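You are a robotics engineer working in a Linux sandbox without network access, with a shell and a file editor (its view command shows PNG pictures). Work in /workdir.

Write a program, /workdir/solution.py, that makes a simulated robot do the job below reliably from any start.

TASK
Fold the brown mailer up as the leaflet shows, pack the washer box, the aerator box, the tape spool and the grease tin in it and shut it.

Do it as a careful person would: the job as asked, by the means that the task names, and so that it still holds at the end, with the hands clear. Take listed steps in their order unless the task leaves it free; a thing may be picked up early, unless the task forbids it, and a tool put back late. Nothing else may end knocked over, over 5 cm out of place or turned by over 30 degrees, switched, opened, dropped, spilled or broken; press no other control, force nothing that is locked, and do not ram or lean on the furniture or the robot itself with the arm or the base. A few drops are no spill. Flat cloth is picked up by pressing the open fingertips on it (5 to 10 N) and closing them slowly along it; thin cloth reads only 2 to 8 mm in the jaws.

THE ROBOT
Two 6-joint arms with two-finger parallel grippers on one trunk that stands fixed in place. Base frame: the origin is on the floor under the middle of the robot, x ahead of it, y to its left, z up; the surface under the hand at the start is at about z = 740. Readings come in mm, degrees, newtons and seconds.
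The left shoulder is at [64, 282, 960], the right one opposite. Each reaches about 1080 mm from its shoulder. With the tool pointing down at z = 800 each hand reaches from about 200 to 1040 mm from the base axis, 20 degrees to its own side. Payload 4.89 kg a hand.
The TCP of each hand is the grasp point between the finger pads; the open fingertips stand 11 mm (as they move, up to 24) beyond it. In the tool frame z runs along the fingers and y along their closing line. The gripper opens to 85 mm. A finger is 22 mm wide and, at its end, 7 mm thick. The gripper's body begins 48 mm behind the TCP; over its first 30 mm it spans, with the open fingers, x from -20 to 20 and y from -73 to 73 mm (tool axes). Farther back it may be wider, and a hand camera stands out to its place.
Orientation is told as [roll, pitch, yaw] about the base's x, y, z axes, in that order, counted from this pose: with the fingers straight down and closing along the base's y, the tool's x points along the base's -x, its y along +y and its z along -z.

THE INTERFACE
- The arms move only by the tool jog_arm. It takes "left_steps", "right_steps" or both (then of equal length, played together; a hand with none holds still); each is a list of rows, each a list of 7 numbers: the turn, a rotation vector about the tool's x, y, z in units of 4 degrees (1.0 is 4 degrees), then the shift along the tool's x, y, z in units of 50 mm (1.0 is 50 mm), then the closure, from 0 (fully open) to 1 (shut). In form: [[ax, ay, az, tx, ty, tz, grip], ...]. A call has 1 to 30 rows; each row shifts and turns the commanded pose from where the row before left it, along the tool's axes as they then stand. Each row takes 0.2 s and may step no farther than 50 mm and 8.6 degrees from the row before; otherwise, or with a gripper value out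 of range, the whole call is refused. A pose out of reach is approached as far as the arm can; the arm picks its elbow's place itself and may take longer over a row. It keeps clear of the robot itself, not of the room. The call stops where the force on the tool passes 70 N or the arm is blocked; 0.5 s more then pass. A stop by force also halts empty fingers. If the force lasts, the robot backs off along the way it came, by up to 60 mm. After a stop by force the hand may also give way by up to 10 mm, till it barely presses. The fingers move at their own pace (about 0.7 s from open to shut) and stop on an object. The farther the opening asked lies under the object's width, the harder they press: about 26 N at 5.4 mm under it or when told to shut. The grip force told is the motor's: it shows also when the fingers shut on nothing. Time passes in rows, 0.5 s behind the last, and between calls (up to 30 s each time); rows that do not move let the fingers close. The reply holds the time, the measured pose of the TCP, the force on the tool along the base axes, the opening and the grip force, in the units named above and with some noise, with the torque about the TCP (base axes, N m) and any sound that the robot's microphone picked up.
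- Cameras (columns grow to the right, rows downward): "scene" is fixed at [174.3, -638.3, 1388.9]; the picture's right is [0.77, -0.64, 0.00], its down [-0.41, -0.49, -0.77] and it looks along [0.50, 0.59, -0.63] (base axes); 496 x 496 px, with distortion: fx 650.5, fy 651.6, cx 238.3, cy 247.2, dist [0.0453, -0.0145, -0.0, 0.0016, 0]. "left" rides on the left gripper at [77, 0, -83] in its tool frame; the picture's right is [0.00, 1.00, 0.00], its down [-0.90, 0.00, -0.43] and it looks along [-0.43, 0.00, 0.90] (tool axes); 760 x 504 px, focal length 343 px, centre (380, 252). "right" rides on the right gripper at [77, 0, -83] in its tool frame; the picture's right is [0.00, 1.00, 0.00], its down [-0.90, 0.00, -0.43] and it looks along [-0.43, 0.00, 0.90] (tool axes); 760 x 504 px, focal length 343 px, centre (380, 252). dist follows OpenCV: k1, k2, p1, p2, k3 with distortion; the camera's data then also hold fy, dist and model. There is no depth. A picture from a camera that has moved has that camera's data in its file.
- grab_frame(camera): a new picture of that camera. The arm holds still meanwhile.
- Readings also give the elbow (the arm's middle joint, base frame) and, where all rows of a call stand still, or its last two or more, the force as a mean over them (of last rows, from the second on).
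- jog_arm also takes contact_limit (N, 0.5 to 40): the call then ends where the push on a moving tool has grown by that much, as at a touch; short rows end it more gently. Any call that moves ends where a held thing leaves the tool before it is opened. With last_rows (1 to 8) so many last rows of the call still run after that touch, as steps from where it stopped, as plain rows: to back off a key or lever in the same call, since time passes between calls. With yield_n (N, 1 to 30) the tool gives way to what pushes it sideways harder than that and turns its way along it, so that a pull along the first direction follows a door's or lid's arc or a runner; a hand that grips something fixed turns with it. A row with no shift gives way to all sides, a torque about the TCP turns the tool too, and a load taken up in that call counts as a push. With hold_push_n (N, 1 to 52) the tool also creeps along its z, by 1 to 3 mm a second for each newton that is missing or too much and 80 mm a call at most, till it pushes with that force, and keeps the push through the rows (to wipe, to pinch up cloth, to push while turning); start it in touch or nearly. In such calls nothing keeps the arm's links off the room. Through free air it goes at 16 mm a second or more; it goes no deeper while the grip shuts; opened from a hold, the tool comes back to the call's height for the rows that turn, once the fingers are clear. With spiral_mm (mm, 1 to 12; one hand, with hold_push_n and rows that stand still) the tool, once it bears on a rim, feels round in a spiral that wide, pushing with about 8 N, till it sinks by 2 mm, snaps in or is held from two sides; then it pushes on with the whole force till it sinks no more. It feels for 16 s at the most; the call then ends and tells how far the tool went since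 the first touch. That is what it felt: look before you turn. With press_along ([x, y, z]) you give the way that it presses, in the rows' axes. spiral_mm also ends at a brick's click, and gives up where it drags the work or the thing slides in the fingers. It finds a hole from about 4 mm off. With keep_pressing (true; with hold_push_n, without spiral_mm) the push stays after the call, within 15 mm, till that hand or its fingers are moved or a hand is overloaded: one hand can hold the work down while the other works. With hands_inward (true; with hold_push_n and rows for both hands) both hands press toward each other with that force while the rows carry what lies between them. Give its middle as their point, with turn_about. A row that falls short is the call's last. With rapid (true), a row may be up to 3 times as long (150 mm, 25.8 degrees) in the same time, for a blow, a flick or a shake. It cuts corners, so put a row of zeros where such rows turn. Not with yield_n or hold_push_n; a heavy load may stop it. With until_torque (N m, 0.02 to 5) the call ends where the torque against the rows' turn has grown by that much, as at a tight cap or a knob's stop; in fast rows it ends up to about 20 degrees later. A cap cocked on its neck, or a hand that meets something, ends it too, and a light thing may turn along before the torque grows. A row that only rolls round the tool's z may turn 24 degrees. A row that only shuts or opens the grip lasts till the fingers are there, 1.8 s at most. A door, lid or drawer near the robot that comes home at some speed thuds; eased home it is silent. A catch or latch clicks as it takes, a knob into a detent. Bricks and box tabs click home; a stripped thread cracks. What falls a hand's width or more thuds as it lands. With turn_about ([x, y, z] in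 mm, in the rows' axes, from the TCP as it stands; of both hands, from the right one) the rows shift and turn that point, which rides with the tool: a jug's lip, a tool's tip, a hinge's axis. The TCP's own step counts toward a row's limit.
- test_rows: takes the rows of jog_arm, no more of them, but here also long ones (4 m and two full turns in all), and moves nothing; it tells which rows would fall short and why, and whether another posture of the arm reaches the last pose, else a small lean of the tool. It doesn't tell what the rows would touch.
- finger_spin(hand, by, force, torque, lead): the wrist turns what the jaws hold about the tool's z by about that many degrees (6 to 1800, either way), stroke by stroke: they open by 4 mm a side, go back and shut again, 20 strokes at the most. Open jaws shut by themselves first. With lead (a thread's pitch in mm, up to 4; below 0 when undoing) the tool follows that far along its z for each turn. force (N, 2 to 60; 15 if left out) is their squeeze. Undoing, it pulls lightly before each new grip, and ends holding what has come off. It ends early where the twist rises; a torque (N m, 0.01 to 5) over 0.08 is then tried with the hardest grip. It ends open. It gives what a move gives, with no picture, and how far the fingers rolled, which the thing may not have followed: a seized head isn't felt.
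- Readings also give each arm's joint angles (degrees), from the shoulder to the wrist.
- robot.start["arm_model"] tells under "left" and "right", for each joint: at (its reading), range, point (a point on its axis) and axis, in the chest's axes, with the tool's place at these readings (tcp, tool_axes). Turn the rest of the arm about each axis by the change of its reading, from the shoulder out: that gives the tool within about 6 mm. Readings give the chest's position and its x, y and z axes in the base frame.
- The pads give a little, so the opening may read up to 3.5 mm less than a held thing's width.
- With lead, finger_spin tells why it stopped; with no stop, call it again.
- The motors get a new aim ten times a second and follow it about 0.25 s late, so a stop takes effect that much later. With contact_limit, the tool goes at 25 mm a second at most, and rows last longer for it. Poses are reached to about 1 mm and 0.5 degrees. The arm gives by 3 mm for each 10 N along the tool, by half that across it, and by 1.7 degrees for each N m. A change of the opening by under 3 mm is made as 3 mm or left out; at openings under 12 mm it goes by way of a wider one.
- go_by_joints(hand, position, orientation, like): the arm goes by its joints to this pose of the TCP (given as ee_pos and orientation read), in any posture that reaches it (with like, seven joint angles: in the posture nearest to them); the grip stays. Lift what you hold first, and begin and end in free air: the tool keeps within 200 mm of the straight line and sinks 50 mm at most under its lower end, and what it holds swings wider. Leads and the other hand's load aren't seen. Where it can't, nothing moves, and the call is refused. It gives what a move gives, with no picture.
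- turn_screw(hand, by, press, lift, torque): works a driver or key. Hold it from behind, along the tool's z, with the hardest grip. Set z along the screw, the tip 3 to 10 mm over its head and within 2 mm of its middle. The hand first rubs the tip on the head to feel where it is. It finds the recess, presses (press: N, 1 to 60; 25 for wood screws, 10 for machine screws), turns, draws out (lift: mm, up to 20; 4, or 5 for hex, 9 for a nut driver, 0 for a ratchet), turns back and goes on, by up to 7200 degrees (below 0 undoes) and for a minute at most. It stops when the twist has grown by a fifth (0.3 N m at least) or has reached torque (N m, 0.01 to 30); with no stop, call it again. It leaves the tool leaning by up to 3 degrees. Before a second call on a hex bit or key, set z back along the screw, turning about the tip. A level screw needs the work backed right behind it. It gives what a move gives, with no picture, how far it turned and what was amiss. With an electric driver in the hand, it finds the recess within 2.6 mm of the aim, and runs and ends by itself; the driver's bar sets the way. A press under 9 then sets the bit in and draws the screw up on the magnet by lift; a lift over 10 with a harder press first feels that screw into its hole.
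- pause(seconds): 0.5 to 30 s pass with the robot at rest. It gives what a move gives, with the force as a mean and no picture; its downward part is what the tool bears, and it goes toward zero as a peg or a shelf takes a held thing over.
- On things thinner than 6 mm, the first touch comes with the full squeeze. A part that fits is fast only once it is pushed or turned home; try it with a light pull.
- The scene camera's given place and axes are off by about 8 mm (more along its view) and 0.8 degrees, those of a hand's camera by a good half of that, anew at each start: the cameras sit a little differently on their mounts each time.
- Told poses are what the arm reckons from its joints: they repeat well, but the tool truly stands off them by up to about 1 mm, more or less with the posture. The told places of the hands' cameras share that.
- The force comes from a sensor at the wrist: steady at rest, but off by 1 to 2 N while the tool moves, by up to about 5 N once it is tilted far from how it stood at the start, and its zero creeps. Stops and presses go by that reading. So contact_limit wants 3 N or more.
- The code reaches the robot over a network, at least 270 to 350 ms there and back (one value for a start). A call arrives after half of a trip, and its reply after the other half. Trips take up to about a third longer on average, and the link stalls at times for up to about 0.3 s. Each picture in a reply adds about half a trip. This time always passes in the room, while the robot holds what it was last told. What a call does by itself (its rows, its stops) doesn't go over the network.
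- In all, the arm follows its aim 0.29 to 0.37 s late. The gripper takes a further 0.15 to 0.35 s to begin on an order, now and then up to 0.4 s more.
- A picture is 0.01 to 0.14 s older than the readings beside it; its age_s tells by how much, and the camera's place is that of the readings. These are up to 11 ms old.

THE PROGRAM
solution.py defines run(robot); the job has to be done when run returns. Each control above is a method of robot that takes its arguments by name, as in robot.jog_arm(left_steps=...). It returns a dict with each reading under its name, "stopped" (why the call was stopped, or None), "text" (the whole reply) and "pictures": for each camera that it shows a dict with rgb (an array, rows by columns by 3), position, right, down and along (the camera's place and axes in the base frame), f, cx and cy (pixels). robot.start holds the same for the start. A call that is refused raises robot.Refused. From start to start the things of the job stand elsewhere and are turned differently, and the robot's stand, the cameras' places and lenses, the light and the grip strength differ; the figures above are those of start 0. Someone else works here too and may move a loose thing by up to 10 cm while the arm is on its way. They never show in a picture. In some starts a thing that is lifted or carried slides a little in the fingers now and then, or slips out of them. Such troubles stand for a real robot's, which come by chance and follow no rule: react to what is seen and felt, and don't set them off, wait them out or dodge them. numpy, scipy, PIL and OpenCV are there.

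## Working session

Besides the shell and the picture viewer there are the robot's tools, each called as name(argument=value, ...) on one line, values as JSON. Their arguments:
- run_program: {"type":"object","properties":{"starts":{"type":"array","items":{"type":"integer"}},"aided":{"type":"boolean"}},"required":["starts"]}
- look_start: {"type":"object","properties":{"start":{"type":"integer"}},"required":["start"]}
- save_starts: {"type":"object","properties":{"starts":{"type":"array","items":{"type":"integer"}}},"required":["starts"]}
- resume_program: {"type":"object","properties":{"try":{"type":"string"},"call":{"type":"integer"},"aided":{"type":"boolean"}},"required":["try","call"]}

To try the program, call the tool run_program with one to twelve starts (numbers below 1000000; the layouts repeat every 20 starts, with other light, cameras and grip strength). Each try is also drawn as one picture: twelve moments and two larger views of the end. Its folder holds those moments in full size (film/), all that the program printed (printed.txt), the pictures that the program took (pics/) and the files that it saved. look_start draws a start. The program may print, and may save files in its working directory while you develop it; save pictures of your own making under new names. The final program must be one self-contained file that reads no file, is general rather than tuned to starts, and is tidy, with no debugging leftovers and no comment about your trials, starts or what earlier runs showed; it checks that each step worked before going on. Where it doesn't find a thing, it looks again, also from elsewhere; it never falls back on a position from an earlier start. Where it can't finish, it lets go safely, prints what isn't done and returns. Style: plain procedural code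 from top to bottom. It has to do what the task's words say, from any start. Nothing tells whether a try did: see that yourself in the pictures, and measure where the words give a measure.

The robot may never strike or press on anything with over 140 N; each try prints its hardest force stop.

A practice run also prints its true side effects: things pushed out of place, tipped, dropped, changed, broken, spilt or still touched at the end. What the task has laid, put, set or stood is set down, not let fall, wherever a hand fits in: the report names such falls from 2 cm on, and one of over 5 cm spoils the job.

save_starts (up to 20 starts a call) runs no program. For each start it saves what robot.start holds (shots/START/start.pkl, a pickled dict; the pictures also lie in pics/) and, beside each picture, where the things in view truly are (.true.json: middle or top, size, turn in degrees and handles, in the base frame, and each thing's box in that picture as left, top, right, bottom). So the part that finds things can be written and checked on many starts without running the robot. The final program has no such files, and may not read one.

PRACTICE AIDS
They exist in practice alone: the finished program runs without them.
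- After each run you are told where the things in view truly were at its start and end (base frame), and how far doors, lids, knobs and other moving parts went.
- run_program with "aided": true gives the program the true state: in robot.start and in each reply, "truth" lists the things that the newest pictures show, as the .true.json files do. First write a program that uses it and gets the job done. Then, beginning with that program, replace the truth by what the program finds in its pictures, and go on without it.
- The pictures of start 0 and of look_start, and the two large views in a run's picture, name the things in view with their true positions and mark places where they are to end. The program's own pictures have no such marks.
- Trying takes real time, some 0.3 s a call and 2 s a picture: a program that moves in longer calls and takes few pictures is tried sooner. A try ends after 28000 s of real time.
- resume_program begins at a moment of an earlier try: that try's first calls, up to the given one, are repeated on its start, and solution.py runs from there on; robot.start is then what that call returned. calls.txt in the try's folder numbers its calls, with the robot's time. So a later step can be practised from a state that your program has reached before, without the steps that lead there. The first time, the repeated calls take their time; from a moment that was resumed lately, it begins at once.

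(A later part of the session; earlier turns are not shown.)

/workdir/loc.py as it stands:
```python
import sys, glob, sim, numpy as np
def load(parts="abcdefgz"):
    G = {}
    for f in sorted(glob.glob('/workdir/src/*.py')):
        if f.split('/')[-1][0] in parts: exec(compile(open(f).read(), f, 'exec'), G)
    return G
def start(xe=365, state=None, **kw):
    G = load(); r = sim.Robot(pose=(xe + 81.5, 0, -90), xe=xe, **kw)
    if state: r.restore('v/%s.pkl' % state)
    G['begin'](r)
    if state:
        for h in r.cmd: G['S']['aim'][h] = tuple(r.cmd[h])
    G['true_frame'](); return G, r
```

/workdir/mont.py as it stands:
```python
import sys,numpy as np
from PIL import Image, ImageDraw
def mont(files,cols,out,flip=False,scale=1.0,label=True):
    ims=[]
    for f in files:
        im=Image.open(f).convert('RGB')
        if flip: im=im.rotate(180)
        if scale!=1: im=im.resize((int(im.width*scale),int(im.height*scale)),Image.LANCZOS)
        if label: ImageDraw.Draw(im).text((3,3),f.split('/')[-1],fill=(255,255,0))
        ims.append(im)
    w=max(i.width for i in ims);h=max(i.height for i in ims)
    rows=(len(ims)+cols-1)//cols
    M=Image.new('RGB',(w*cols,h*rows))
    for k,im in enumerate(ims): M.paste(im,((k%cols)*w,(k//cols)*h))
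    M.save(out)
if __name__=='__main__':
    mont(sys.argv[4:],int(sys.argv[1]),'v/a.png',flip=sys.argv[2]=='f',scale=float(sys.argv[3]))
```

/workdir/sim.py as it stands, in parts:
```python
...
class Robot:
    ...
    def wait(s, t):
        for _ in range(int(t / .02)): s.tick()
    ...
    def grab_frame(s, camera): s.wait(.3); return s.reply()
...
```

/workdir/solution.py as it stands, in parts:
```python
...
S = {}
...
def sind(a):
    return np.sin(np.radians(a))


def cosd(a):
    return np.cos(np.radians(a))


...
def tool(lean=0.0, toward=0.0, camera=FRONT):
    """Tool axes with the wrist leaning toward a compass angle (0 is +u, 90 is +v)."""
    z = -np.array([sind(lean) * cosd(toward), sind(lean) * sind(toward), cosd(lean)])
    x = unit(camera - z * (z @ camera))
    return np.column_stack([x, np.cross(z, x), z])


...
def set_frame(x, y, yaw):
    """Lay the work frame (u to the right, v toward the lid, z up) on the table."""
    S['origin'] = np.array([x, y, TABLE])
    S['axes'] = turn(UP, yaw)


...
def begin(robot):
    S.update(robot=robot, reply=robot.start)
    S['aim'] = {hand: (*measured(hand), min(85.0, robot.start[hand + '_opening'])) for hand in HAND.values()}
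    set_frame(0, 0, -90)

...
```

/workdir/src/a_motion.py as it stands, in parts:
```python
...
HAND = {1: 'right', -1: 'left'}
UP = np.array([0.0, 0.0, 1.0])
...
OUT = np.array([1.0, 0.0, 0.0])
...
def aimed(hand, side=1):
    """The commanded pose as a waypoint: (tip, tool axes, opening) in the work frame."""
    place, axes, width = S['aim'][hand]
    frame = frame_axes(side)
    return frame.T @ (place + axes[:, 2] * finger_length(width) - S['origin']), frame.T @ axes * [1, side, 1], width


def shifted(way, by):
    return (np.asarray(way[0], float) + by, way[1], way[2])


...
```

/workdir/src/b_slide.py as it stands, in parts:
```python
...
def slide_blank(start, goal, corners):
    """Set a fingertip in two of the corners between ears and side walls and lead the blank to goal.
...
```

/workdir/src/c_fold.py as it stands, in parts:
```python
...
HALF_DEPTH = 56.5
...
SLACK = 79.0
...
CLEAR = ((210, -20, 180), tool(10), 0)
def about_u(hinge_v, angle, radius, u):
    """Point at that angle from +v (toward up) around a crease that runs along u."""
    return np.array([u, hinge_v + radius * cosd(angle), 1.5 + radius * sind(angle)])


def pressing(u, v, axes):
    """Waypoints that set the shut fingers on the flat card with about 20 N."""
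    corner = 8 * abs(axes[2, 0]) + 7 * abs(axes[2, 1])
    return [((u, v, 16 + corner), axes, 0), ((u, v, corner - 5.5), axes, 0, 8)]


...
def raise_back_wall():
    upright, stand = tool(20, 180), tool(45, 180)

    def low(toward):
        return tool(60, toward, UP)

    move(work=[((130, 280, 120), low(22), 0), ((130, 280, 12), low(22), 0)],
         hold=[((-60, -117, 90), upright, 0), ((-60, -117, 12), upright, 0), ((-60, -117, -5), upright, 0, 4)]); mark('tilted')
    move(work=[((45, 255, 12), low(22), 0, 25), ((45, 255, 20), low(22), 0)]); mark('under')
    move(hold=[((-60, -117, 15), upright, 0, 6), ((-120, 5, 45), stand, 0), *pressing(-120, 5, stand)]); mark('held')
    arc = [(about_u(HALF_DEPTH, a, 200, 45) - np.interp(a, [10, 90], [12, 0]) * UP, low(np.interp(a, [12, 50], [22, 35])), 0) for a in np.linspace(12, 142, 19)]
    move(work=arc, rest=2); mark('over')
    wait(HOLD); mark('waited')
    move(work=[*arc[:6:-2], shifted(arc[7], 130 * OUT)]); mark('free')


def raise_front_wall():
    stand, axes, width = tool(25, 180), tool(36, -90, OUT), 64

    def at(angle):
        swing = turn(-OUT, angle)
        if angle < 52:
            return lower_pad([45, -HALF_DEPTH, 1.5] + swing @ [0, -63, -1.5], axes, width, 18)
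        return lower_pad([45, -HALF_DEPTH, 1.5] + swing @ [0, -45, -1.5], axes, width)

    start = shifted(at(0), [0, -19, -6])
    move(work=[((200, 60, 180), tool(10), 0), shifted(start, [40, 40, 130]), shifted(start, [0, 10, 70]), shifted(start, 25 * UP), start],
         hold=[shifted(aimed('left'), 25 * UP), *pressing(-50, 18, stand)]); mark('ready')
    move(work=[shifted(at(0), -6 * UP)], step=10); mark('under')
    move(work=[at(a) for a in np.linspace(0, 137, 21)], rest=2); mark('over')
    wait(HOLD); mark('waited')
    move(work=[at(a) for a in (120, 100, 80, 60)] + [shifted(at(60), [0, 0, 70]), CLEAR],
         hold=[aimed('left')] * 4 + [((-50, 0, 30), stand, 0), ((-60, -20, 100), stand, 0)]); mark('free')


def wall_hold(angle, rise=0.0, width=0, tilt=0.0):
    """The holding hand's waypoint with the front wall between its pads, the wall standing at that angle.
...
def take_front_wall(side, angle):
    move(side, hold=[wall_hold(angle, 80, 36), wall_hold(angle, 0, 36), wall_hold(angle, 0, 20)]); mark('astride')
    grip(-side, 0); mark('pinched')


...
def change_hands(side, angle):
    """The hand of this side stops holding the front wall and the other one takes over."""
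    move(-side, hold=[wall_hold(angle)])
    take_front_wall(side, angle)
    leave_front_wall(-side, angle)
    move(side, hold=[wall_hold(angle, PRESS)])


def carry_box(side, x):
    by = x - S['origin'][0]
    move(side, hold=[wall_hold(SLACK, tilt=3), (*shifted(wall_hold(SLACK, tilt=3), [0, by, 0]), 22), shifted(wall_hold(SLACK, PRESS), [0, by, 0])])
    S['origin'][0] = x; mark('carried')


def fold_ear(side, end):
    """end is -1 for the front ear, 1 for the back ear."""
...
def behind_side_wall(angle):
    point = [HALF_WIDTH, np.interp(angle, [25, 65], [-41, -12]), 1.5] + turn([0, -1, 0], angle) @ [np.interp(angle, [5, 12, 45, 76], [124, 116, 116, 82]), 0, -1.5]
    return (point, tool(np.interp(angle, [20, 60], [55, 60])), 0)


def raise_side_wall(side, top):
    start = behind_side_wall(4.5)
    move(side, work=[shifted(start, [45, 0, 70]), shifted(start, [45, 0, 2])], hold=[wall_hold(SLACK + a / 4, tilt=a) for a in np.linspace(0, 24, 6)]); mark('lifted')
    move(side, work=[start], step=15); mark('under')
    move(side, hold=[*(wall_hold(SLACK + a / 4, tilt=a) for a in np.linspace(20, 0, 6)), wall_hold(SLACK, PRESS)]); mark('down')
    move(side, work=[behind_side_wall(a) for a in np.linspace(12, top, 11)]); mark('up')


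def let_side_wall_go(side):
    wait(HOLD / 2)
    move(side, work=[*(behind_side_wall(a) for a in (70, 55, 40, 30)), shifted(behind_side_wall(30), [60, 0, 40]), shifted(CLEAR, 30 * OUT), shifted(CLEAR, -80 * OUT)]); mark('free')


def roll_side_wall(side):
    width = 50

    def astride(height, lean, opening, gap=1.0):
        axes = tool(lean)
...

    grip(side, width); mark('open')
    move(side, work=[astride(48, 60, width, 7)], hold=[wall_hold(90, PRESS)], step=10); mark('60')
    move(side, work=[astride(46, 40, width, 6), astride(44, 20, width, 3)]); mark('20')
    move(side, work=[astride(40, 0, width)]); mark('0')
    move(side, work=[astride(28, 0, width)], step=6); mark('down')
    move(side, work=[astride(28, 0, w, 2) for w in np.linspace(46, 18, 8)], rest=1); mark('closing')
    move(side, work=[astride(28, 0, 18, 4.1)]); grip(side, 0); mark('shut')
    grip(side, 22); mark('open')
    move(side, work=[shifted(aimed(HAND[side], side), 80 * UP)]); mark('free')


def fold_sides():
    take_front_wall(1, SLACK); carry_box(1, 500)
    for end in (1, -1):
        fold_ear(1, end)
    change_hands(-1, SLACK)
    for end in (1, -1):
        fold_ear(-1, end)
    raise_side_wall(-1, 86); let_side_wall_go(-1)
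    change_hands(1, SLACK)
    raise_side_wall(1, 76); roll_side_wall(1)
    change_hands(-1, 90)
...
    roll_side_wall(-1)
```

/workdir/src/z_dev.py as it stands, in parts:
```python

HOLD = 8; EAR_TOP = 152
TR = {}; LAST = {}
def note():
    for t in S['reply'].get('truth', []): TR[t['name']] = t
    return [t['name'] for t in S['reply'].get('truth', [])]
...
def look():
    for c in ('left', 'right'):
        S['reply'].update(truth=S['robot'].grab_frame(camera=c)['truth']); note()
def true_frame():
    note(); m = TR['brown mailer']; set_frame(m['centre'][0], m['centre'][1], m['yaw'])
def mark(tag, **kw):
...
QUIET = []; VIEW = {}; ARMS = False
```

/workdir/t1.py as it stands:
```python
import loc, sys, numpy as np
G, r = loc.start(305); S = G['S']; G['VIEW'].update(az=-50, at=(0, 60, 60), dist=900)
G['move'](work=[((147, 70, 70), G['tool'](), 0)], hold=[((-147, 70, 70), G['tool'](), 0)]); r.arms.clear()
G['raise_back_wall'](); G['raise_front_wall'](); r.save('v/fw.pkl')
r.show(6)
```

View /workdir/runs/020_start14/film.png

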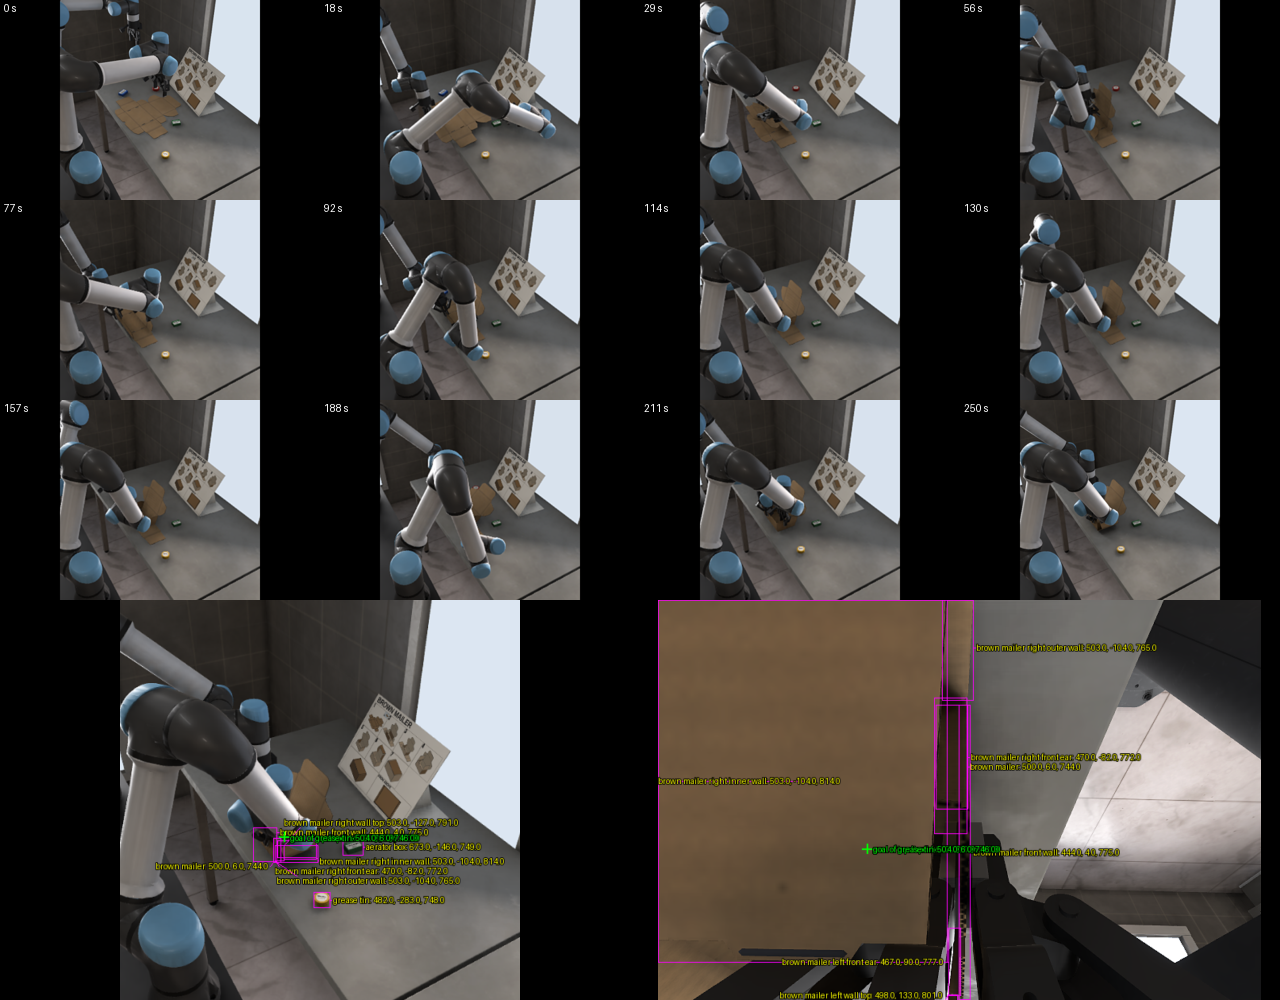

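```bash
cd /workdir && python3 - <<'E'
s=open('src/z_dev.py').read()
s+='''
STATES = {}
_move, _grip = move, grip
def remember(): STATES[round(S['reply']['time'], 1)] = ({h: (a[0].tolist(), a[1].tolist(), a[2]) for h, a in S['aim'].items()}, S['origin'].tolist(), S['axes'].tolist())
def move(*a, **k): r = _move(*a, **k); remember(); return r
def grip(*a, **k): r = _grip(*a, **k); remember(); return r
def recall(state):
    S['aim'] = {h: (np.array(a[0]), np.array(a[1]), a[2]) for h, a in state[0].items()}; S['origin'] = np.array(state[1]); S['axes'] = np.array(state[2])
def snap(c, tag=''):
    r = S['robot'].grab_frame(camera=c); S['reply'].update(truth=r['truth']); mark('snap ' + tag)
def run(robot):
    import pickle
    begin(robot); note()
    try: main()
    finally: pickle.dump(STATES, open('states.pkl', 'wb'))
'''
open('src/z_dev.py','w').write(s)
E
cat > st.py <<'E'
import sys, pickle, glob
d = glob.glob('/workdir/runs/%03d_*' % int(sys.argv[1]))[0]; call = int(sys.argv[2])
t = [float(l.split()[1]) for l in open(d + '/calls.txt') if int(l.split()[0]) == call][0]
ST = pickle.load(open(d + '/states.pkl', 'rb')); k = max(k for k in ST if k <= t + .11)
print('STATE = ' + repr(ST[k])); print(d, t, k, file=sys.stderr)
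E
cat > mk.sh <<'E'
cat src/[a-z]_*.py $1 > solution.py
if [ -n "$2" ]; then python3 st.py $2 $3 >> solution.py; fi
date
E
cat > r2.py <<'E'
def main():
    set_frame(501, 0, -90); side = 1; width = 50
    def astride(height, lean, opening, gap=1.0):
        axes = tool(lean)
        return (np.array([89.8 + gap, -12, height]) + opening / 2 * np.array([-cosd(lean), 0, sind(lean)]), axes, opening)
    snap('right')
    move(side, work=[astride(46, 40, width, 6)]); snap('right', '40')
    move(side, work=[astride(44, 20, width, 3)]); snap('right', '20')
    move(side, work=[astride(40, 0, width)]); snap('right', '0')
    move(side, work=[astride(28, 0, width)], step=6); snap('right', 'down')
    move(side, work=[astride(28, 0, w, 2) for w in np.linspace(46, 34, 4)], rest=1); snap('right', 'closing'); print(S['reply']['right_opening'], S['reply']['right_finger_force'])
    S['robot'].grab_frame(camera='left')
E
sh mk.sh r2.py
```

```text
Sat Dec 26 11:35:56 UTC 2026
```

resume_program(try="020_start14", call=63, aided=true)

```text
start 14: the program ran to its end; ended at 209 s after 12 calls; force stops 0; side effects: parcel front is still touched; parcel right side is still touched; parcel right inner is still touched; picture: runs/021_start14/film.png
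truly, at the start (base frame, mm): brown mailer middle [521.0, 36.0, 741.0], turned -84.0 degrees; washer box middle [528.0, 307.0, 749.0], turned -152.0 degrees; brown mailer inside top [525.0, 37.0, 743.0], turned -84.0 degrees; aerator box middle [674.0, -140.0, 749.0], turned -18.0 degrees; tape spool middle [753.0, 242.0, 748.0], turned -133.0 degrees; grease tin middle [483.0, -329.0, 748.0], turned -41.0 degrees; brown mailer right inner wall middle [541.0, -152.0, 741.0], turned to 0.0 degrees (shut 90.0, open 0.0); brown mailer right wall top middle [537.0, -118.0, 741.0], turned to 0.0 degrees (shut 90.0, open 0.0); brown mailer right outer wall middle [534.0, -83.0, 741.0], turned to -0.0 degrees (shut 90.0, open 0.0); brown mailer right front ear middle [446.0, -82.0, 741.0], turned to -0.0 degrees (shut 90.0, open 0.0); brown mailer right back ear middle [619.0, -64.0, 741.0], turned to 0.0 degrees (shut 90.0, open 0.0); brown mailer right lid wing middle [705.0, -45.0, 741.0], turned to 0.0 degrees (shut 90.0, open 0.0); brown mailer front wall middle [433.0, 27.0, 741.0], turned to 0.0 degrees (shut 90.0, open 0.0); brown mailer left lid wing middle [683.0, 155.0, 741.0], turned to 0.0 degrees (shut 90.0, open 0.0); brown mailer left inner wall middle [500.0, 224.0, 741.0], turned to 0.0 degrees (shut 90.0, open 0.0); brown mailer back wall middle [608.0, 46.0, 741.0], turned to -0.0 degrees (shut 90.0, open 0.0)
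truly, at the end (base frame, mm): brown mailer middle [498.0, -1.0, 741.0], turned -90.0 degrees; brown mailer inside top [502.0, -1.0, 743.0], turned -90.0 degrees; aerator box middle [673.0, -146.0, 749.0], turned -5.0 degrees; grease tin middle [482.0, -283.0, 748.0], turned -42.0 degrees; brown mailer right inner wall middle [498.0, -66.0, 787.0], turned to 110.1 degrees (shut 90.0, open 0.0); brown mailer right wall top middle [498.0, -88.0, 808.0], turned to 28.4 degrees (shut 90.0, open 0.0); brown mailer right outer wall middle [498.0, -89.0, 773.0], turned to 89.4 degrees (shut 90.0, open 0.0); brown mailer right front ear middle [467.0, -86.0, 772.0], turned to 89.5 degrees (shut 90.0, open 0.0); brown mailer front wall middle [441.0, -1.0, 773.0], turned to 89.7 degrees (shut 90.0, open 0.0); brown mailer left front ear middle [467.0, 85.0, 772.0], turned to 87.6 degrees (shut 90.0, open 0.0); brown mailer right back ear middle [543.0, -86.0, 779.0], turned to 89.2 degrees (shut 90.0, open 0.0); brown mailer left outer wall middle [498.0, 110.0, 764.0], turned to 44.9 degrees (shut 90.0, open 0.0); brown mailer left wall top middle [498.0, 135.0, 789.0], turned to 1.3 degrees (shut 90.0, open 0.0); brown mailer back wall middle [566.0, -1.0, 771.0], turned to 68.0 degrees (shut 90.0, open 0.0); brown mailer left back ear middle [543.0, 87.0, 779.0], turned to 82.8 degrees (shut 90.0, open 0.0); brown mailer right lid wing middle [598.0, -101.0, 852.0], turned to 0.0 degrees (shut 90.0, open 0.0)
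truly, parts that move: brown mailer right inner wall turns from 90 (shut) to 0 (open) degrees: 0 at the start, 0 to 110.1 on the way, 110.1 at the end; brown mailer right wall top turns from 90 (shut) to 0 (open) degrees: 0 at the start, 0 to 54.2 on the way, 28.4 at the end; brown mailer right outer wall turns from 90 (shut) to 0 (open) degrees: -0 at the start, -0 to 90.4 on the way, 89.4 at the end; brown mailer right front ear turns from 90 (shut) to 0 (open) degrees: -0 at the start, -0 to 144.5 on the way, 89.5 at the end; brown mailer right back ear turns from 90 (shut) to 0 (open) degrees: 0 at the start, -1.2 to 147.9 on the way, 89.2 at the end; brown mailer right lid wing turns from 90 (shut) to 0 (open) degrees: 0 at the start, 0 to 0 on the way, 0 at the end; brown mailer front wall turns from 90 (shut) to 0 (open) degrees: 0 at the start, 0 to 90.1 on the way, 89.7 at the end; brown mailer left lid wing turns from 90 (shut) to 0 (open) degrees: 0 at the start, 0 to 0 on the way, 0 at the end
197.0 snap     lF[-1 -2 10]e0 rF[3 1 1]e0 FW=90 LBE=83 LFE=88 LOW=45 RBE=92 RFE=90 RIW=13 ROW=90 RWT=20 | -3 -3 y1.0 t0
199.1 snap 40  lF[-1 -2 10]e0 rF[3 2 2]e0 RBE=98 RWT=54 | -3 -3 y1.0 t0
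201.1 snap 20  lF[-1 -2 10]e0 rF[2 0 5]e1 RIW=48 | -3 -3 y1.0 t0
203.2 snap 0   lF[0 -1 9]e0 rF[0 -0 3]e2 BW=68 RBE=93 RIW=87 RWT=38 | -3 -3 y1.0 t0
205.0 snap down lF[-1 -2 10]e0 rF[-2 -1 7]e3 RBE=90 RIW=100 RWT=34 | -3 -3 y1.0 t0
207.5 snap closing lF[9 0 8]e3 rF[-12 -2 3]e5 RIW=110 RWT=29 | 1 -3 y0.0 t0
42.0 22.1
```

```bash
cd /workdir && python3 mont.py 3 n 0.85 runs/021_start14/pics/*right.png
```

```text
(no output)
```

View /workdir/v/a.png

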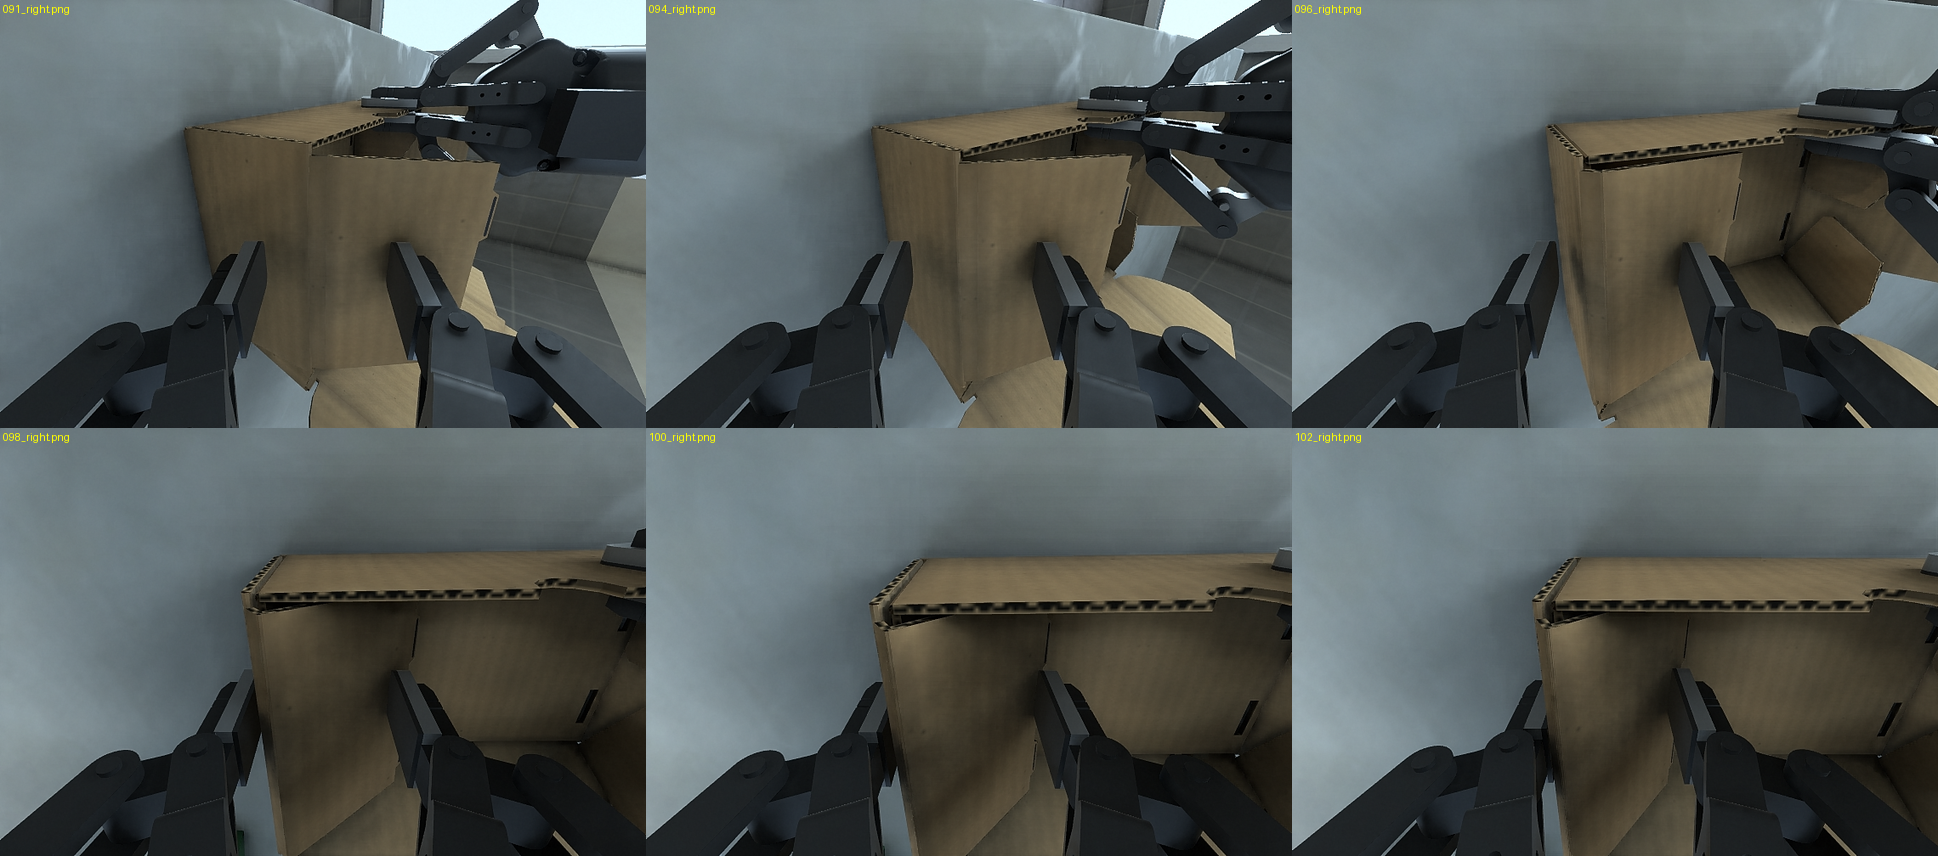

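```bash
cd /workdir && python3 - <<'E'
s=open('src/c_fold.py').read()
a=s.index("    arc = [(about_u"); b=s.index("def raise_front_wall")
s=s[:a]+'''
    def behind(angle, radius):
        point = about_u(HALF_DEPTH, angle, radius, 45) + np.interp(angle, [10, 90], [12, 9.5]) * np.array([0, sind(angle), -cosd(angle)])
        return (point, low(np.interp(angle, [12, 50, 90, 120], [22, 35, 35, 55])), 0)

    move(work=[behind(a, np.interp(a, [95, 130], [200, 100])) for a in np.linspace(12, 130, 20)]); mark('130')
    move(hold=[((-120, 5, 14), stand, 0, 8), *pressing(-125, -34, stand)]); mark('hop')
    move(work=[behind(a, np.interp(a, [130, 142], [100, 52])) for a in np.linspace(133, BW_TOP, 10)], rest=2); mark('over')
    wait(HOLD); mark('waited')
    move(work=[*(behind(a, 52)[:1] + (low(55), 0) for a in (145, 130, 115, 100, 85)), ((110, 130, 90), low(55), 0), ((220, 110, 150), low(30), 0)]); mark('free')


'''+s[b:]
s=s.replace("hold=[shifted(aimed('left'), 25 * UP), *pressing(-50, 18, stand)]","hold=[shifted(aimed('left'), 25 * UP), ((-60, -20, 24), stand, 0), *pressing(-50, 18, stand)]")
s=s.replace('''def fold_sides():''','''def nudge_back_wall(side):
    axes = tool(50, 40, UP)
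    move(side, work=[((220, 130, 150), axes, 0), ((40, 120, 130), axes, 0), ((40, 80, 130), axes, 0), ((40, 46, 130), axes, 0, 8)], rest=3); mark('nudged')
    move(side, work=[((40, 90, 130), axes, 0, 12), ((220, 130, 150), axes, 0)]); mark('free')


def fold_sides():''')
s=s.replace('''    raise_side_wall(1, 76); roll_side_wall(1)
    change_hands(-1, 90)
    move(-1, work=[shifted(CLEAR, 40 * OUT), shifted(behind_side_wall(30), [60, 0, 40]), *(behind_side_wall(a) for a in np.linspace(30, 76, 7))]); mark('up')
''','''    raise_side_wall(1, 86); let_side_wall_go(1)
    nudge_back_wall(1)
    roll_side_wall(1)
    change_hands(-1, 90)
''')
s=s.replace('''    grip(side, width); mark('open')
    move(side, work=[astride(48''','''    move(side, work=[shifted(CLEAR, 40 * OUT), shifted(behind_side_wall(30), [60, 0, 40]), *(behind_side_wall(a) for a in np.linspace(30, 76, 7))]); mark('up')
    grip(side, width); mark('open')
    move(side, work=[astride(48''')
s=s.replace(", shifted(CLEAR, 30 * OUT), shifted(CLEAR, -80 * OUT)]); mark('free')",", shifted(CLEAR, 30 * OUT)]); mark('free')")
s=s.replace("hold=[wall_hold(angle, 80, 36),","hold=[wall_hold(angle, 110, 36),")
open('src/c_fold.py','w').write(s)
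E
sed -i 's/^HOLD = 8;/HOLD = 8; BW_TOP = 161;/' src/z_dev.py
python3 t1.py | cut -c1-220
cat > r1.py <<'E'
def main():
    m = TR['brown mailer']; xe = 365; x = xe + 81.5; QUIET.extend(['astride', 'left', 'ready', 'under'])
    set_frame(x, 0, -90)
    move(hold=[((0, 130, 250), tool(25, 90), 85)], work=[((300, 0, 200), tool(), 0)])
    snap('left')
    move(hold=[((-200, 100, 150), tool(), 0)])
    slide_blank((*m['centre'][:2], m['yaw']), (x, 0, -90), ((1, 1), (-1, 1)))
    true_frame(); mark('placed')
    raise_back_wall()
    look(); mark('end')
E
sh mk.sh r1.py
```

```text
  5.9 tilted   BW=-2 FW=-5 | -0 -5 y0.1 t15  // L:pad1-FW 4 //  l:own 17 cam-beam
  7.8 under     | -0 -5 y0.1 t16  // L:pad1-FW 3 //  l:own 17 cam-beam
 11.1 held     lF[-3 0 19]e7 rF[1 0 -3]e0 BW=7 FW=0 LBE=2 LFE=3 LOW=3 L=5 TF=2 | -1 -1 y0.5 t3  // L:pad1-FW 3, L:pad1-LOW 10, R:follower-1-TF 1, R:link-1-TF 1 //  l:own 20 cam-beam
 16.0 130      lF[-2 0 18]e7 BW=122 LBE=0 LFE=0 LOW=0 L=17 | -0 -1 y0.4 t0  // L:pad1-LOW 10, R:follower-1-TF 2, R:pad-1-lid 3, R:pad-1-TF 1 // 
 18.1 hop      lF[-3 -0 18]e7  | 0 -1 y0.4 t0  // L:pad1-LOW 10, R:pad-1-lid 2 //  l:elbow 155 l:own 23 w2-sho
 21.4 over     lF[-4 -2 19]e7 rF[-0 6 28]e10 BW=148 LBE=-6 L=12 RBE=-6 | 1 -2 y0.2 t0  // L:pad1-LOW 20, R:pad-1-BW 29, R:pad-1-lid 3 //  l:elbow 155 l:own 24 w2-sho
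 29.8 waited   lF[-1 -3 18]e7 rF[0 1 31]e11  | 2 -3 y0.2 t0  // L:pad1-LOW 11, R:pad-1-BW 29 // 
 32.5 free     lF[-1 -2 18]e7 BW=90 LBE=0 RBE=0 TF=0 | 2 -2 y0.2 t0  // L:pad1-LOW 12, R:pad-1-BW 26, R:pad-1-lid 0 //  l:elbow 155 l:own 24 w2-sho
 38.8 ready    lF[-1 -0 21]e8 BW=77 L=9 | 2 -1 y-0.6 t0  // L:box-LLW 0, L:pad1-base 12, L:pad1-LOW 8 //  l:elbow 155 l:own 23 w2-sho r:own 9 w3-beam
 40.1 under    lF[-1 -0 21]e8  | 2 -1 y-0.6 t0  // L:box-LLW 0, L:pad1-base 12 //  r:own 17 w3-beam
 45.6 over     lF[-1 0 21]e8 rF[1 -3 -1]e1 FW=136 | 2 -0 y-0.6 t0  // L:box-LLW 0, L:pad1-base 12, R:pad1-FW 4 // 
 54.0 waited   lF[-1 0 20]e7 rF[0 -2 -1]e1  | 2 -0 y-0.6 t0  // L:box-LLW 0, L:pad1-base 12, R:pad1-FW 3 // 
 58.1 free     BW=90 FW=81 | 1 -0 y-0.8 t0  // L:box-LLW 0, L:pad1-base 12, R:pad1-FW 2 // 
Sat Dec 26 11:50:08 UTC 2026
```

```bash
cd /workdir && sed -i 's/BW_TOP = 161/BW_TOP = 158/' src/z_dev.py && python3 - <<'E'
s=open('src/c_fold.py').read()
s=s.replace("""    move(work=[behind(a, np.interp(a, [130, 142], [100, 52])) for a in np.linspace(133, BW_TOP, 10)], rest=2); mark('over')
""","""    move(work=[behind(a, np.interp(a, [130, 140], [100, 52])) for a in np.linspace(132, 142, 6)], rest=2); mark('142')
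    move(work=[behind(a, 52) for a in (146, 150)], rest=2); mark('150')
    move(work=[behind(a, 52) for a in np.linspace(152, BW_TOP, 3)], rest=2); mark('over')
""")
open('src/c_fold.py','w').write(s)
E
sh mk.sh r1.py
```

```text
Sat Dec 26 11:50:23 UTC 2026
```

run_program(starts=[14], aided=true)

```text
start 14: the program ran to its end; ended at 51 s after 18 calls; force stops 0; side effects: parcel left side is still touched; picture: runs/022_start14/film.png
truly, at the start (base frame, mm): brown mailer middle [521.0, 36.0, 741.0], turned -84.0 degrees; washer box middle [528.0, 307.0, 749.0], turned -152.0 degrees; brown mailer inside top [525.0, 37.0, 743.0], turned -84.0 degrees; aerator box middle [674.0, -140.0, 749.0], turned -18.0 degrees; tape spool middle [753.0, 242.0, 748.0], turned -133.0 degrees; grease tin middle [483.0, -329.0, 748.0], turned -41.0 degrees; brown mailer right inner wall middle [541.0, -152.0, 741.0], turned to 0.0 degrees (shut 90.0, open 0.0); brown mailer right wall top middle [537.0, -118.0, 741.0], turned to 0.0 degrees (shut 90.0, open 0.0); brown mailer right outer wall middle [534.0, -83.0, 741.0], turned to -0.0 degrees (shut 90.0, open 0.0); brown mailer right front ear middle [446.0, -82.0, 741.0], turned to -0.0 degrees (shut 90.0, open 0.0); brown mailer right back ear middle [619.0, -64.0, 741.0], turned to 0.0 degrees (shut 90.0, open 0.0); brown mailer right lid wing middle [705.0, -45.0, 741.0], turned to 0.0 degrees (shut 90.0, open 0.0); brown mailer front wall middle [433.0, 27.0, 741.0], turned to 0.0 degrees (shut 90.0, open 0.0); brown mailer left lid wing middle [683.0, 155.0, 741.0], turned to 0.0 degrees (shut 90.0, open 0.0); brown mailer left inner wall middle [500.0, 224.0, 741.0], turned to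 0.0 degrees (shut 90.0, open 0.0); brown mailer back wall middle [608.0, 46.0, 741.0], turned to -0.0 degrees (shut 90.0, open 0.0)
truly, at the end (base frame, mm): brown mailer middle [438.0, 4.0, 742.0], turned -92.0 degrees; washer box middle [528.0, 307.0, 749.0], turned -152.0 degrees; brown mailer inside top [442.0, 4.0, 743.0], turned -92.0 degrees; aerator box middle [673.0, -146.0, 749.0], turned -5.0 degrees; tape spool middle [753.0, 242.0, 748.0], turned -133.0 degrees; grease tin middle [483.0, -329.0, 748.0], turned -41.0 degrees; brown mailer left wall top middle [443.0, 159.0, 741.0], turned to 1.0 degrees (shut 90.0, open 0.0); brown mailer left outer wall middle [441.0, 124.0, 741.0], turned to -0.1 degrees (shut 90.0, open 0.0); brown mailer left inner wall middle [444.0, 193.0, 742.0], turned to 0.3 degrees (shut 90.0, open 0.0); brown mailer left front ear middle [355.0, 117.0, 742.0], turned to 1.2 degrees (shut 90.0, open 0.0); brown mailer left back ear middle [502.0, 112.0, 771.0], turned to -3.7 degrees (shut 90.0, open 0.0); brown mailer left lid wing middle [508.0, 102.0, 859.0], turned to 0.0 degrees (shut 90.0, open 0.0); brown mailer front wall middle [350.0, 7.0, 741.0], turned to -0.1 degrees (shut 90.0, open 0.0); brown mailer right lid wing middle [501.0, -98.0, 859.0], turned to 0.0 degrees (shut 90.0, open 0.0); brown mailer back wall middle [497.0, 2.0, 773.0], turned to 84.0 degrees (shut 90.0, open 0.0); brown mailer lid middle [505.0, 2.0, 859.0], turned to 1.9 degrees (shut 90.0, open 0.0)
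truly, parts that move: brown mailer right inner wall turns from 90 (shut) to 0 (open) degrees: 0 at the start, 0 to 0 on the way, 0 at the end; brown mailer right wall top turns from 90 (shut) to 0 (open) degrees: 0 at the start, 0 to 0 on the way, 0 at the end; brown mailer right outer wall turns from 90 (shut) to 0 (open) degrees: -0 at the start, -0 to -0 on the way, 0 at the end; brown mailer right front ear turns from 90 (shut) to 0 (open) degrees: -0 at the start, -0 to -0 on the way, 0 at the end; brown mailer right back ear turns from 90 (shut) to 0 (open) degrees: 0 at the start, -16 to 0 on the way, -16 at the end; brown mailer right lid wing turns from 90 (shut) to 0 (open) degrees: 0 at the start, 0 to 0 on the way, 0 at the end; brown mailer front wall turns from 90 (shut) to 0 (open) degrees: 0 at the start, -3.4 to 0 on the way, -0.1 at the end; brown mailer left lid wing turns from 90 (shut) to 0 (open) degrees: 0 at the start, 0 to 0 on the way, 0 at the end
  2.8 snap     lF[-0 1 -2]e1  | -36 75 y6.0 t0
 12.6 slid     lF[1 2 2]e1 rF[2 1 3]e1  | 448 4 y-90.0 t0
 14.3 placed    | 0 0 y0.0 t0
 18.1 tilted   rF[2 1 1]e1 FW=-3 | -0 -1 y0.0 t9
 23.5 held     lF[3 -1 20]e7 BW=6 FW=-1 LBE=3 LFE=4 LOW=4 L=5 | -1 -2 y0.0 t4
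 28.4 130      lF[4 -1 21]e6 rF[3 1 2]e1 BW=125 LBE=-1 LFE=1 LOW=0 | -1 -2 y0.0 t0
 30.6 hop      lF[2 -2 23]e7 rF[2 1 0]e1 BW=120 | -0 -10 y-2.0 t0
 33.2 142      lF[2 -2 23]e7 rF[3 2 4]e1 BW=126 L=2 | -0 -10 y-2.0 t0
 35.0 150      lF[2 -2 23]e7 rF[3 2 4]e1 BW=136 | -0 -10 y-2.0 t0
 37.0 over     lF[2 -2 23]e7 rF[0 6 14]e5 BW=141 LBE=-8 RBE=-8 | -0 -10 y-2.0 t0
 45.8 waited   lF[2 -1 23]e7 rF[1 5 11]e3 BW=143 LBE=-16 RBE=-16 | -0 -10 y-2.0 t0
 49.8 free     lF[2 -2 22]e7 rF[2 0 -0]e1 BW=84 LBE=-4 | -0 -10 y-2.0 t0
 49.8 end      lF[2 -2 22]e7 rF[2 0 -0]e1  | -0 -10 y-2.0 t0
```

```bash
cd /workdir && python3 - <<'E'
s=open('src/c_fold.py').read()
a=s.index("    move(work=[behind(a, np.interp(a, [95, 130]"); b=s.index("    wait(HOLD); mark('waited')")
s=s[:a]+"""    move(work=[behind(a, np.interp(a, [95, 140], [200, 52])) for a in (*np.linspace(12, 130, 20), *np.linspace(134, BW_TOP, 7))], rest=2); mark('over')
"""+s[b:]
s=s.replace("((-120, 5, 45), stand, 0), *pressing(-120, 5, stand)","((-120, -8, 45), stand, 0), *pressing(-120, -8, stand)")
s=s.replace("rest=1); mark('closing')","rest=1); snap(HAND[side], 'closing')").replace("grip(side, 0); mark('shut')","grip(side, 0); snap(HAND[side], 'shut')").replace("step=6); mark('down')","step=6); snap(HAND[side], 'down')")
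open('src/c_fold.py','w').write(s)
E
cat runs/022_start14/calls.txt | tail -4
cat > r2.py <<'E'
def main():
    recall(STATE); look(); true_frame(); QUIET.extend(['astride', 'left', 'ready', 'under', 'lifted', 'down', 'pinched', 'waited'])
    raise_front_wall()
    take_front_wall(1, SLACK); carry_box(1, 500)
    for end in (1, -1):
        fold_ear(1, end)
    change_hands(-1, SLACK)
    for end in (1, -1):
        fold_ear(-1, end)
    raise_side_wall(-1, 86); let_side_wall_go(-1)
    change_hands(1, SLACK)
    raise_side_wall(1, 86); let_side_wall_go(1)
    snap('right')
    nudge_back_wall(1)
    snap('right')
    roll_side_wall(1)
    snap('right')
E
sh mk.sh r2.py 22 16
```

```text
15 45.8 s pause
16 49.8 s jog_arm
17 50.2 s grab_frame
18 50.6 s grab_frame
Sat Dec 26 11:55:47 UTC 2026/workdir/runs/022_start14 49.8 49.8
```

resume_program(try="022_start14", call=16, aided=true)

```text
start 14: the program ran to its end; ended at 242 s after 69 calls; force stops 0; side effects: parcel front is still touched; picture: runs/023_start14/film.png
truly, at the start (base frame, mm): brown mailer middle [521.0, 36.0, 741.0], turned -84.0 degrees; washer box middle [528.0, 307.0, 749.0], turned -152.0 degrees; brown mailer inside top [525.0, 37.0, 743.0], turned -84.0 degrees; aerator box middle [674.0, -140.0, 749.0], turned -18.0 degrees; tape spool middle [753.0, 242.0, 748.0], turned -133.0 degrees; grease tin middle [483.0, -329.0, 748.0], turned -41.0 degrees; brown mailer right inner wall middle [541.0, -152.0, 741.0], turned to 0.0 degrees (shut 90.0, open 0.0); brown mailer right wall top middle [537.0, -118.0, 741.0], turned to 0.0 degrees (shut 90.0, open 0.0); brown mailer right outer wall middle [534.0, -83.0, 741.0], turned to -0.0 degrees (shut 90.0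, open 0.0); brown mailer right front ear middle [446.0, -82.0, 741.0], turned to -0.0 degrees (shut 90.0, open 0.0); brown mailer right back ear middle [619.0, -64.0, 741.0], turned to 0.0 degrees (shut 90.0, open 0.0); brown mailer right lid wing middle [705.0, -45.0, 741.0], turned to 0.0 degrees (shut 90.0, open 0.0); brown mailer front wall middle [433.0, 27.0, 741.0], turned to 0.0 degrees (shut 90.0, open 0.0); brown mailer left lid wing middle [683.0, 155.0, 741.0], turned to 0.0 degrees (shut 90.0, open 0.0); brown mailer left inner wall middle [500.0, 224.0, 741.0], turned to 0.0 degrees (shut 90.0, open 0.0); brown mailer back wall middle [608.0, 46.0, 741.0], turned to -0.0 degrees (shut 90.0, open 0.0)
truly, at the end (base frame, mm): brown mailer middle [501.0, 3.0, 742.0], turned -92.0 degrees; brown mailer inside top [505.0, 3.0, 743.0], turned -92.0 degrees; aerator box middle [673.0, -146.0, 749.0], turned -5.0 degrees; grease tin middle [483.0, -329.0, 748.0], turned -41.0 degrees; brown mailer front wall middle [444.0, 5.0, 773.0], turned to 89.4 degrees (shut 90.0, open 0.0); brown mailer left front ear middle [473.0, 91.0, 772.0], turned to 85.4 degrees (shut 90.0, open 0.0); brown mailer right inner wall middle [497.0, -96.0, 812.0], turned to 44.3 degrees (shut 90.0, open 0.0); brown mailer right lid wing middle [564.0, -100.0, 859.0], turned to 0.0 degrees (shut 90.0, open 0.0); brown mailer right wall top middle [496.0, -124.0, 794.0], turned to 55.4 degrees (shut 90.0, open 0.0); brown mailer left outer wall middle [505.0, 114.0, 764.0], turned to 44.2 degrees (shut 90.0, open 0.0); brown mailer right front ear middle [466.0, -82.0, 772.0], turned to 87.5 degrees (shut 90.0, open 0.0); brown mailer left back ear middle [539.0, 89.0, 774.0],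 turned to 84.7 degrees (shut 90.0, open 0.0); brown mailer left wall top middle [506.0, 139.0, 788.0], turned to 1.2 degrees (shut 90.0, open 0.0); brown mailer right back ear middle [532.0, -85.0, 774.0], turned to 87.1 degrees (shut 90.0, open 0.0); brown mailer right outer wall middle [497.0, -105.0, 766.0], turned to 51.5 degrees (shut 90.0, open 0.0); brown mailer lid middle [568.0, 0.0, 859.0], turned to 1.7 degrees (shut 90.0, open 0.0)
truly, parts that move: brown mailer right inner wall turns from 90 (shut) to 0 (open) degrees: 0 at the start, 0 to 82.1 on the way, 44.3 at the end; brown mailer right wall top turns from 90 (shut) to 0 (open) degrees: 0 at the start, 0 to 95.9 on the way, 55.4 at the end; brown mailer right outer wall turns from 90 (shut) to 0 (open) degrees: -0 at the start, -0 to 90.4 on the way, 51.5 at the end; brown mailer right front ear turns from 90 (shut) to 0 (open) degrees: -0 at the start, -0 to 150.8 on the way, 87.5 at the end; brown mailer right back ear turns from 90 (shut) to 0 (open) degrees: 0 at the start, -16 to 149.6 on the way, 87.1 at the end; brown mailer right lid wing turns from 90 (shut) to 0 (open) degrees: 0 at the start, 0 to 0 on the way, 0 at the end; brown mailer front wall turns from 90 (shut) to 0 (open) degrees: 0 at the start, -3.4 to 132.1 on the way, 89.4 at the end; brown mailer left lid wing turns from 90 (shut) to 0 (open) degrees: 0 at the start, -0.1 to 0 on the way, -0.1 at the end
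 65.0 over     lF[1 1 16]e6 rF[-0 -1 2]e2 BW=79 FW=132 LBE=-4 L=2 RBE=-4 | -0 1 y1.0 t0
 78.5 free     lF[0 1 -2]e0 FW=78 | 0 0 y1.0 t0
 86.9 carried  lF[1 -1 8]e4  | 3 1 y0.0 t0
 93.9 over     lF[-0 -1 9]e4 RBE=150 | 3 1 y0.0 t0
100.9 free     lF[-2 -1 8]e4 RBE=87 | 3 1 y0.0 t0
107.3 over     lF[-0 -1 9]e4 RFE=151 | 3 2 y0.0 t0
114.3 free     lF[-1 -1 8]e4 RFE=88 | 3 2 y0.0 t0
136.2 over     lF[-0 -1 -2]e1 rF[2 -2 11]e3 LBE=146 | 1 1 y0.0 t0
143.3 free     lF[1 1 -3]e1 rF[1 -0 9]e3 LBE=85 | 1 1 y0.0 t0
149.6 over     lF[-1 1 -3]e0 rF[1 0 7]e3 LFE=147 | 1 1 y0.0 t0
156.6 free     lF[0 1 -3]e1 rF[2 0 8]e3 LFE=85 | 1 1 y0.0 t0
166.1 up       lF[-0 2 -4]e1 rF[1 -1 10]e3 LBE=88 LFE=88 LIW=4 LOW=84 LWT=5 | 2 2 y-1.0 t0
174.3 free     rF[0 -0 9]e3 BW=74 LBE=85 LFE=85 LIW=1 | 2 2 y0.0 t0
199.4 up       lF[-4 -2 11]e4 rF[2 1 -0]e0 LOW=45 LWT=1 RIW=4 ROW=86 RWT=5 | 1 1 y0.0 t0
207.6 free     lF[-1 -1 7]e4 RIW=1 | 1 1 y0.0 t0
207.6 snap     lF[-1 -1 7]e4  | 1 1 y0.0 t0
213.4 nudged   lF[-1 -1 9]e4 rF[2 1 -0]e1 BW=92 FW=81 LBE=88 L=7 | 1 1 y0.0 t3
216.2 free     lF[-2 -1 9]e4 BW=84 FW=78 LBE=85 L=2 | 1 1 y0.0 t0
216.2 snap     lF[-2 -1 9]e4  | 1 1 y0.0 t0
222.1 up       lF[0 -1 9]e4 ROW=78 RWT=2 | 1 1 y0.0 t0
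223.9 open     lF[-1 -1 9]e4 RBE=89 ROW=85 | 1 1 y0.0 t0
225.7 60       lF[1 -0 9]e4 rF[3 1 1]e1 FW=89 RBE=90 RFE=90 RIW=12 ROW=90 RWT=24 | 1 1 y0.0 t0
227.8 20       lF[1 0 9]e4 rF[1 1 2]e1 RIW=10 RWT=87 | 1 1 y0.0 t0
229.6 0        lF[1 0 10]e4 rF[1 -0 3]e1 RIW=27 RWT=93 | 1 1 y0.0 t0
231.0 snap down lF[1 0 10]e4 RIW=36 RWT=95 | 1 1 y0.0 t0
234.9 snap closing lF[1 1 9]e4 rF[-3 -0 -0]e2 RIW=66 | 1 1 y0.0 t0
237.9 snap shut lF[5 1 8]e4 rF[-3 -0 2]e1 RIW=82 RWT=84 | 3 1 y0.0 t0
240.4 open     lF[4 1 8]e4 ROW=89 RWT=81 | 2 1 y0.0 t0
241.8 free     lF[-0 1 8]e4 RBE=87 RFE=88 RIW=44 RWT=55 | 1 1 y0.0 t0
241.8 snap     lF[-0 1 8]e4  | 1 1 y0.0 t0
```

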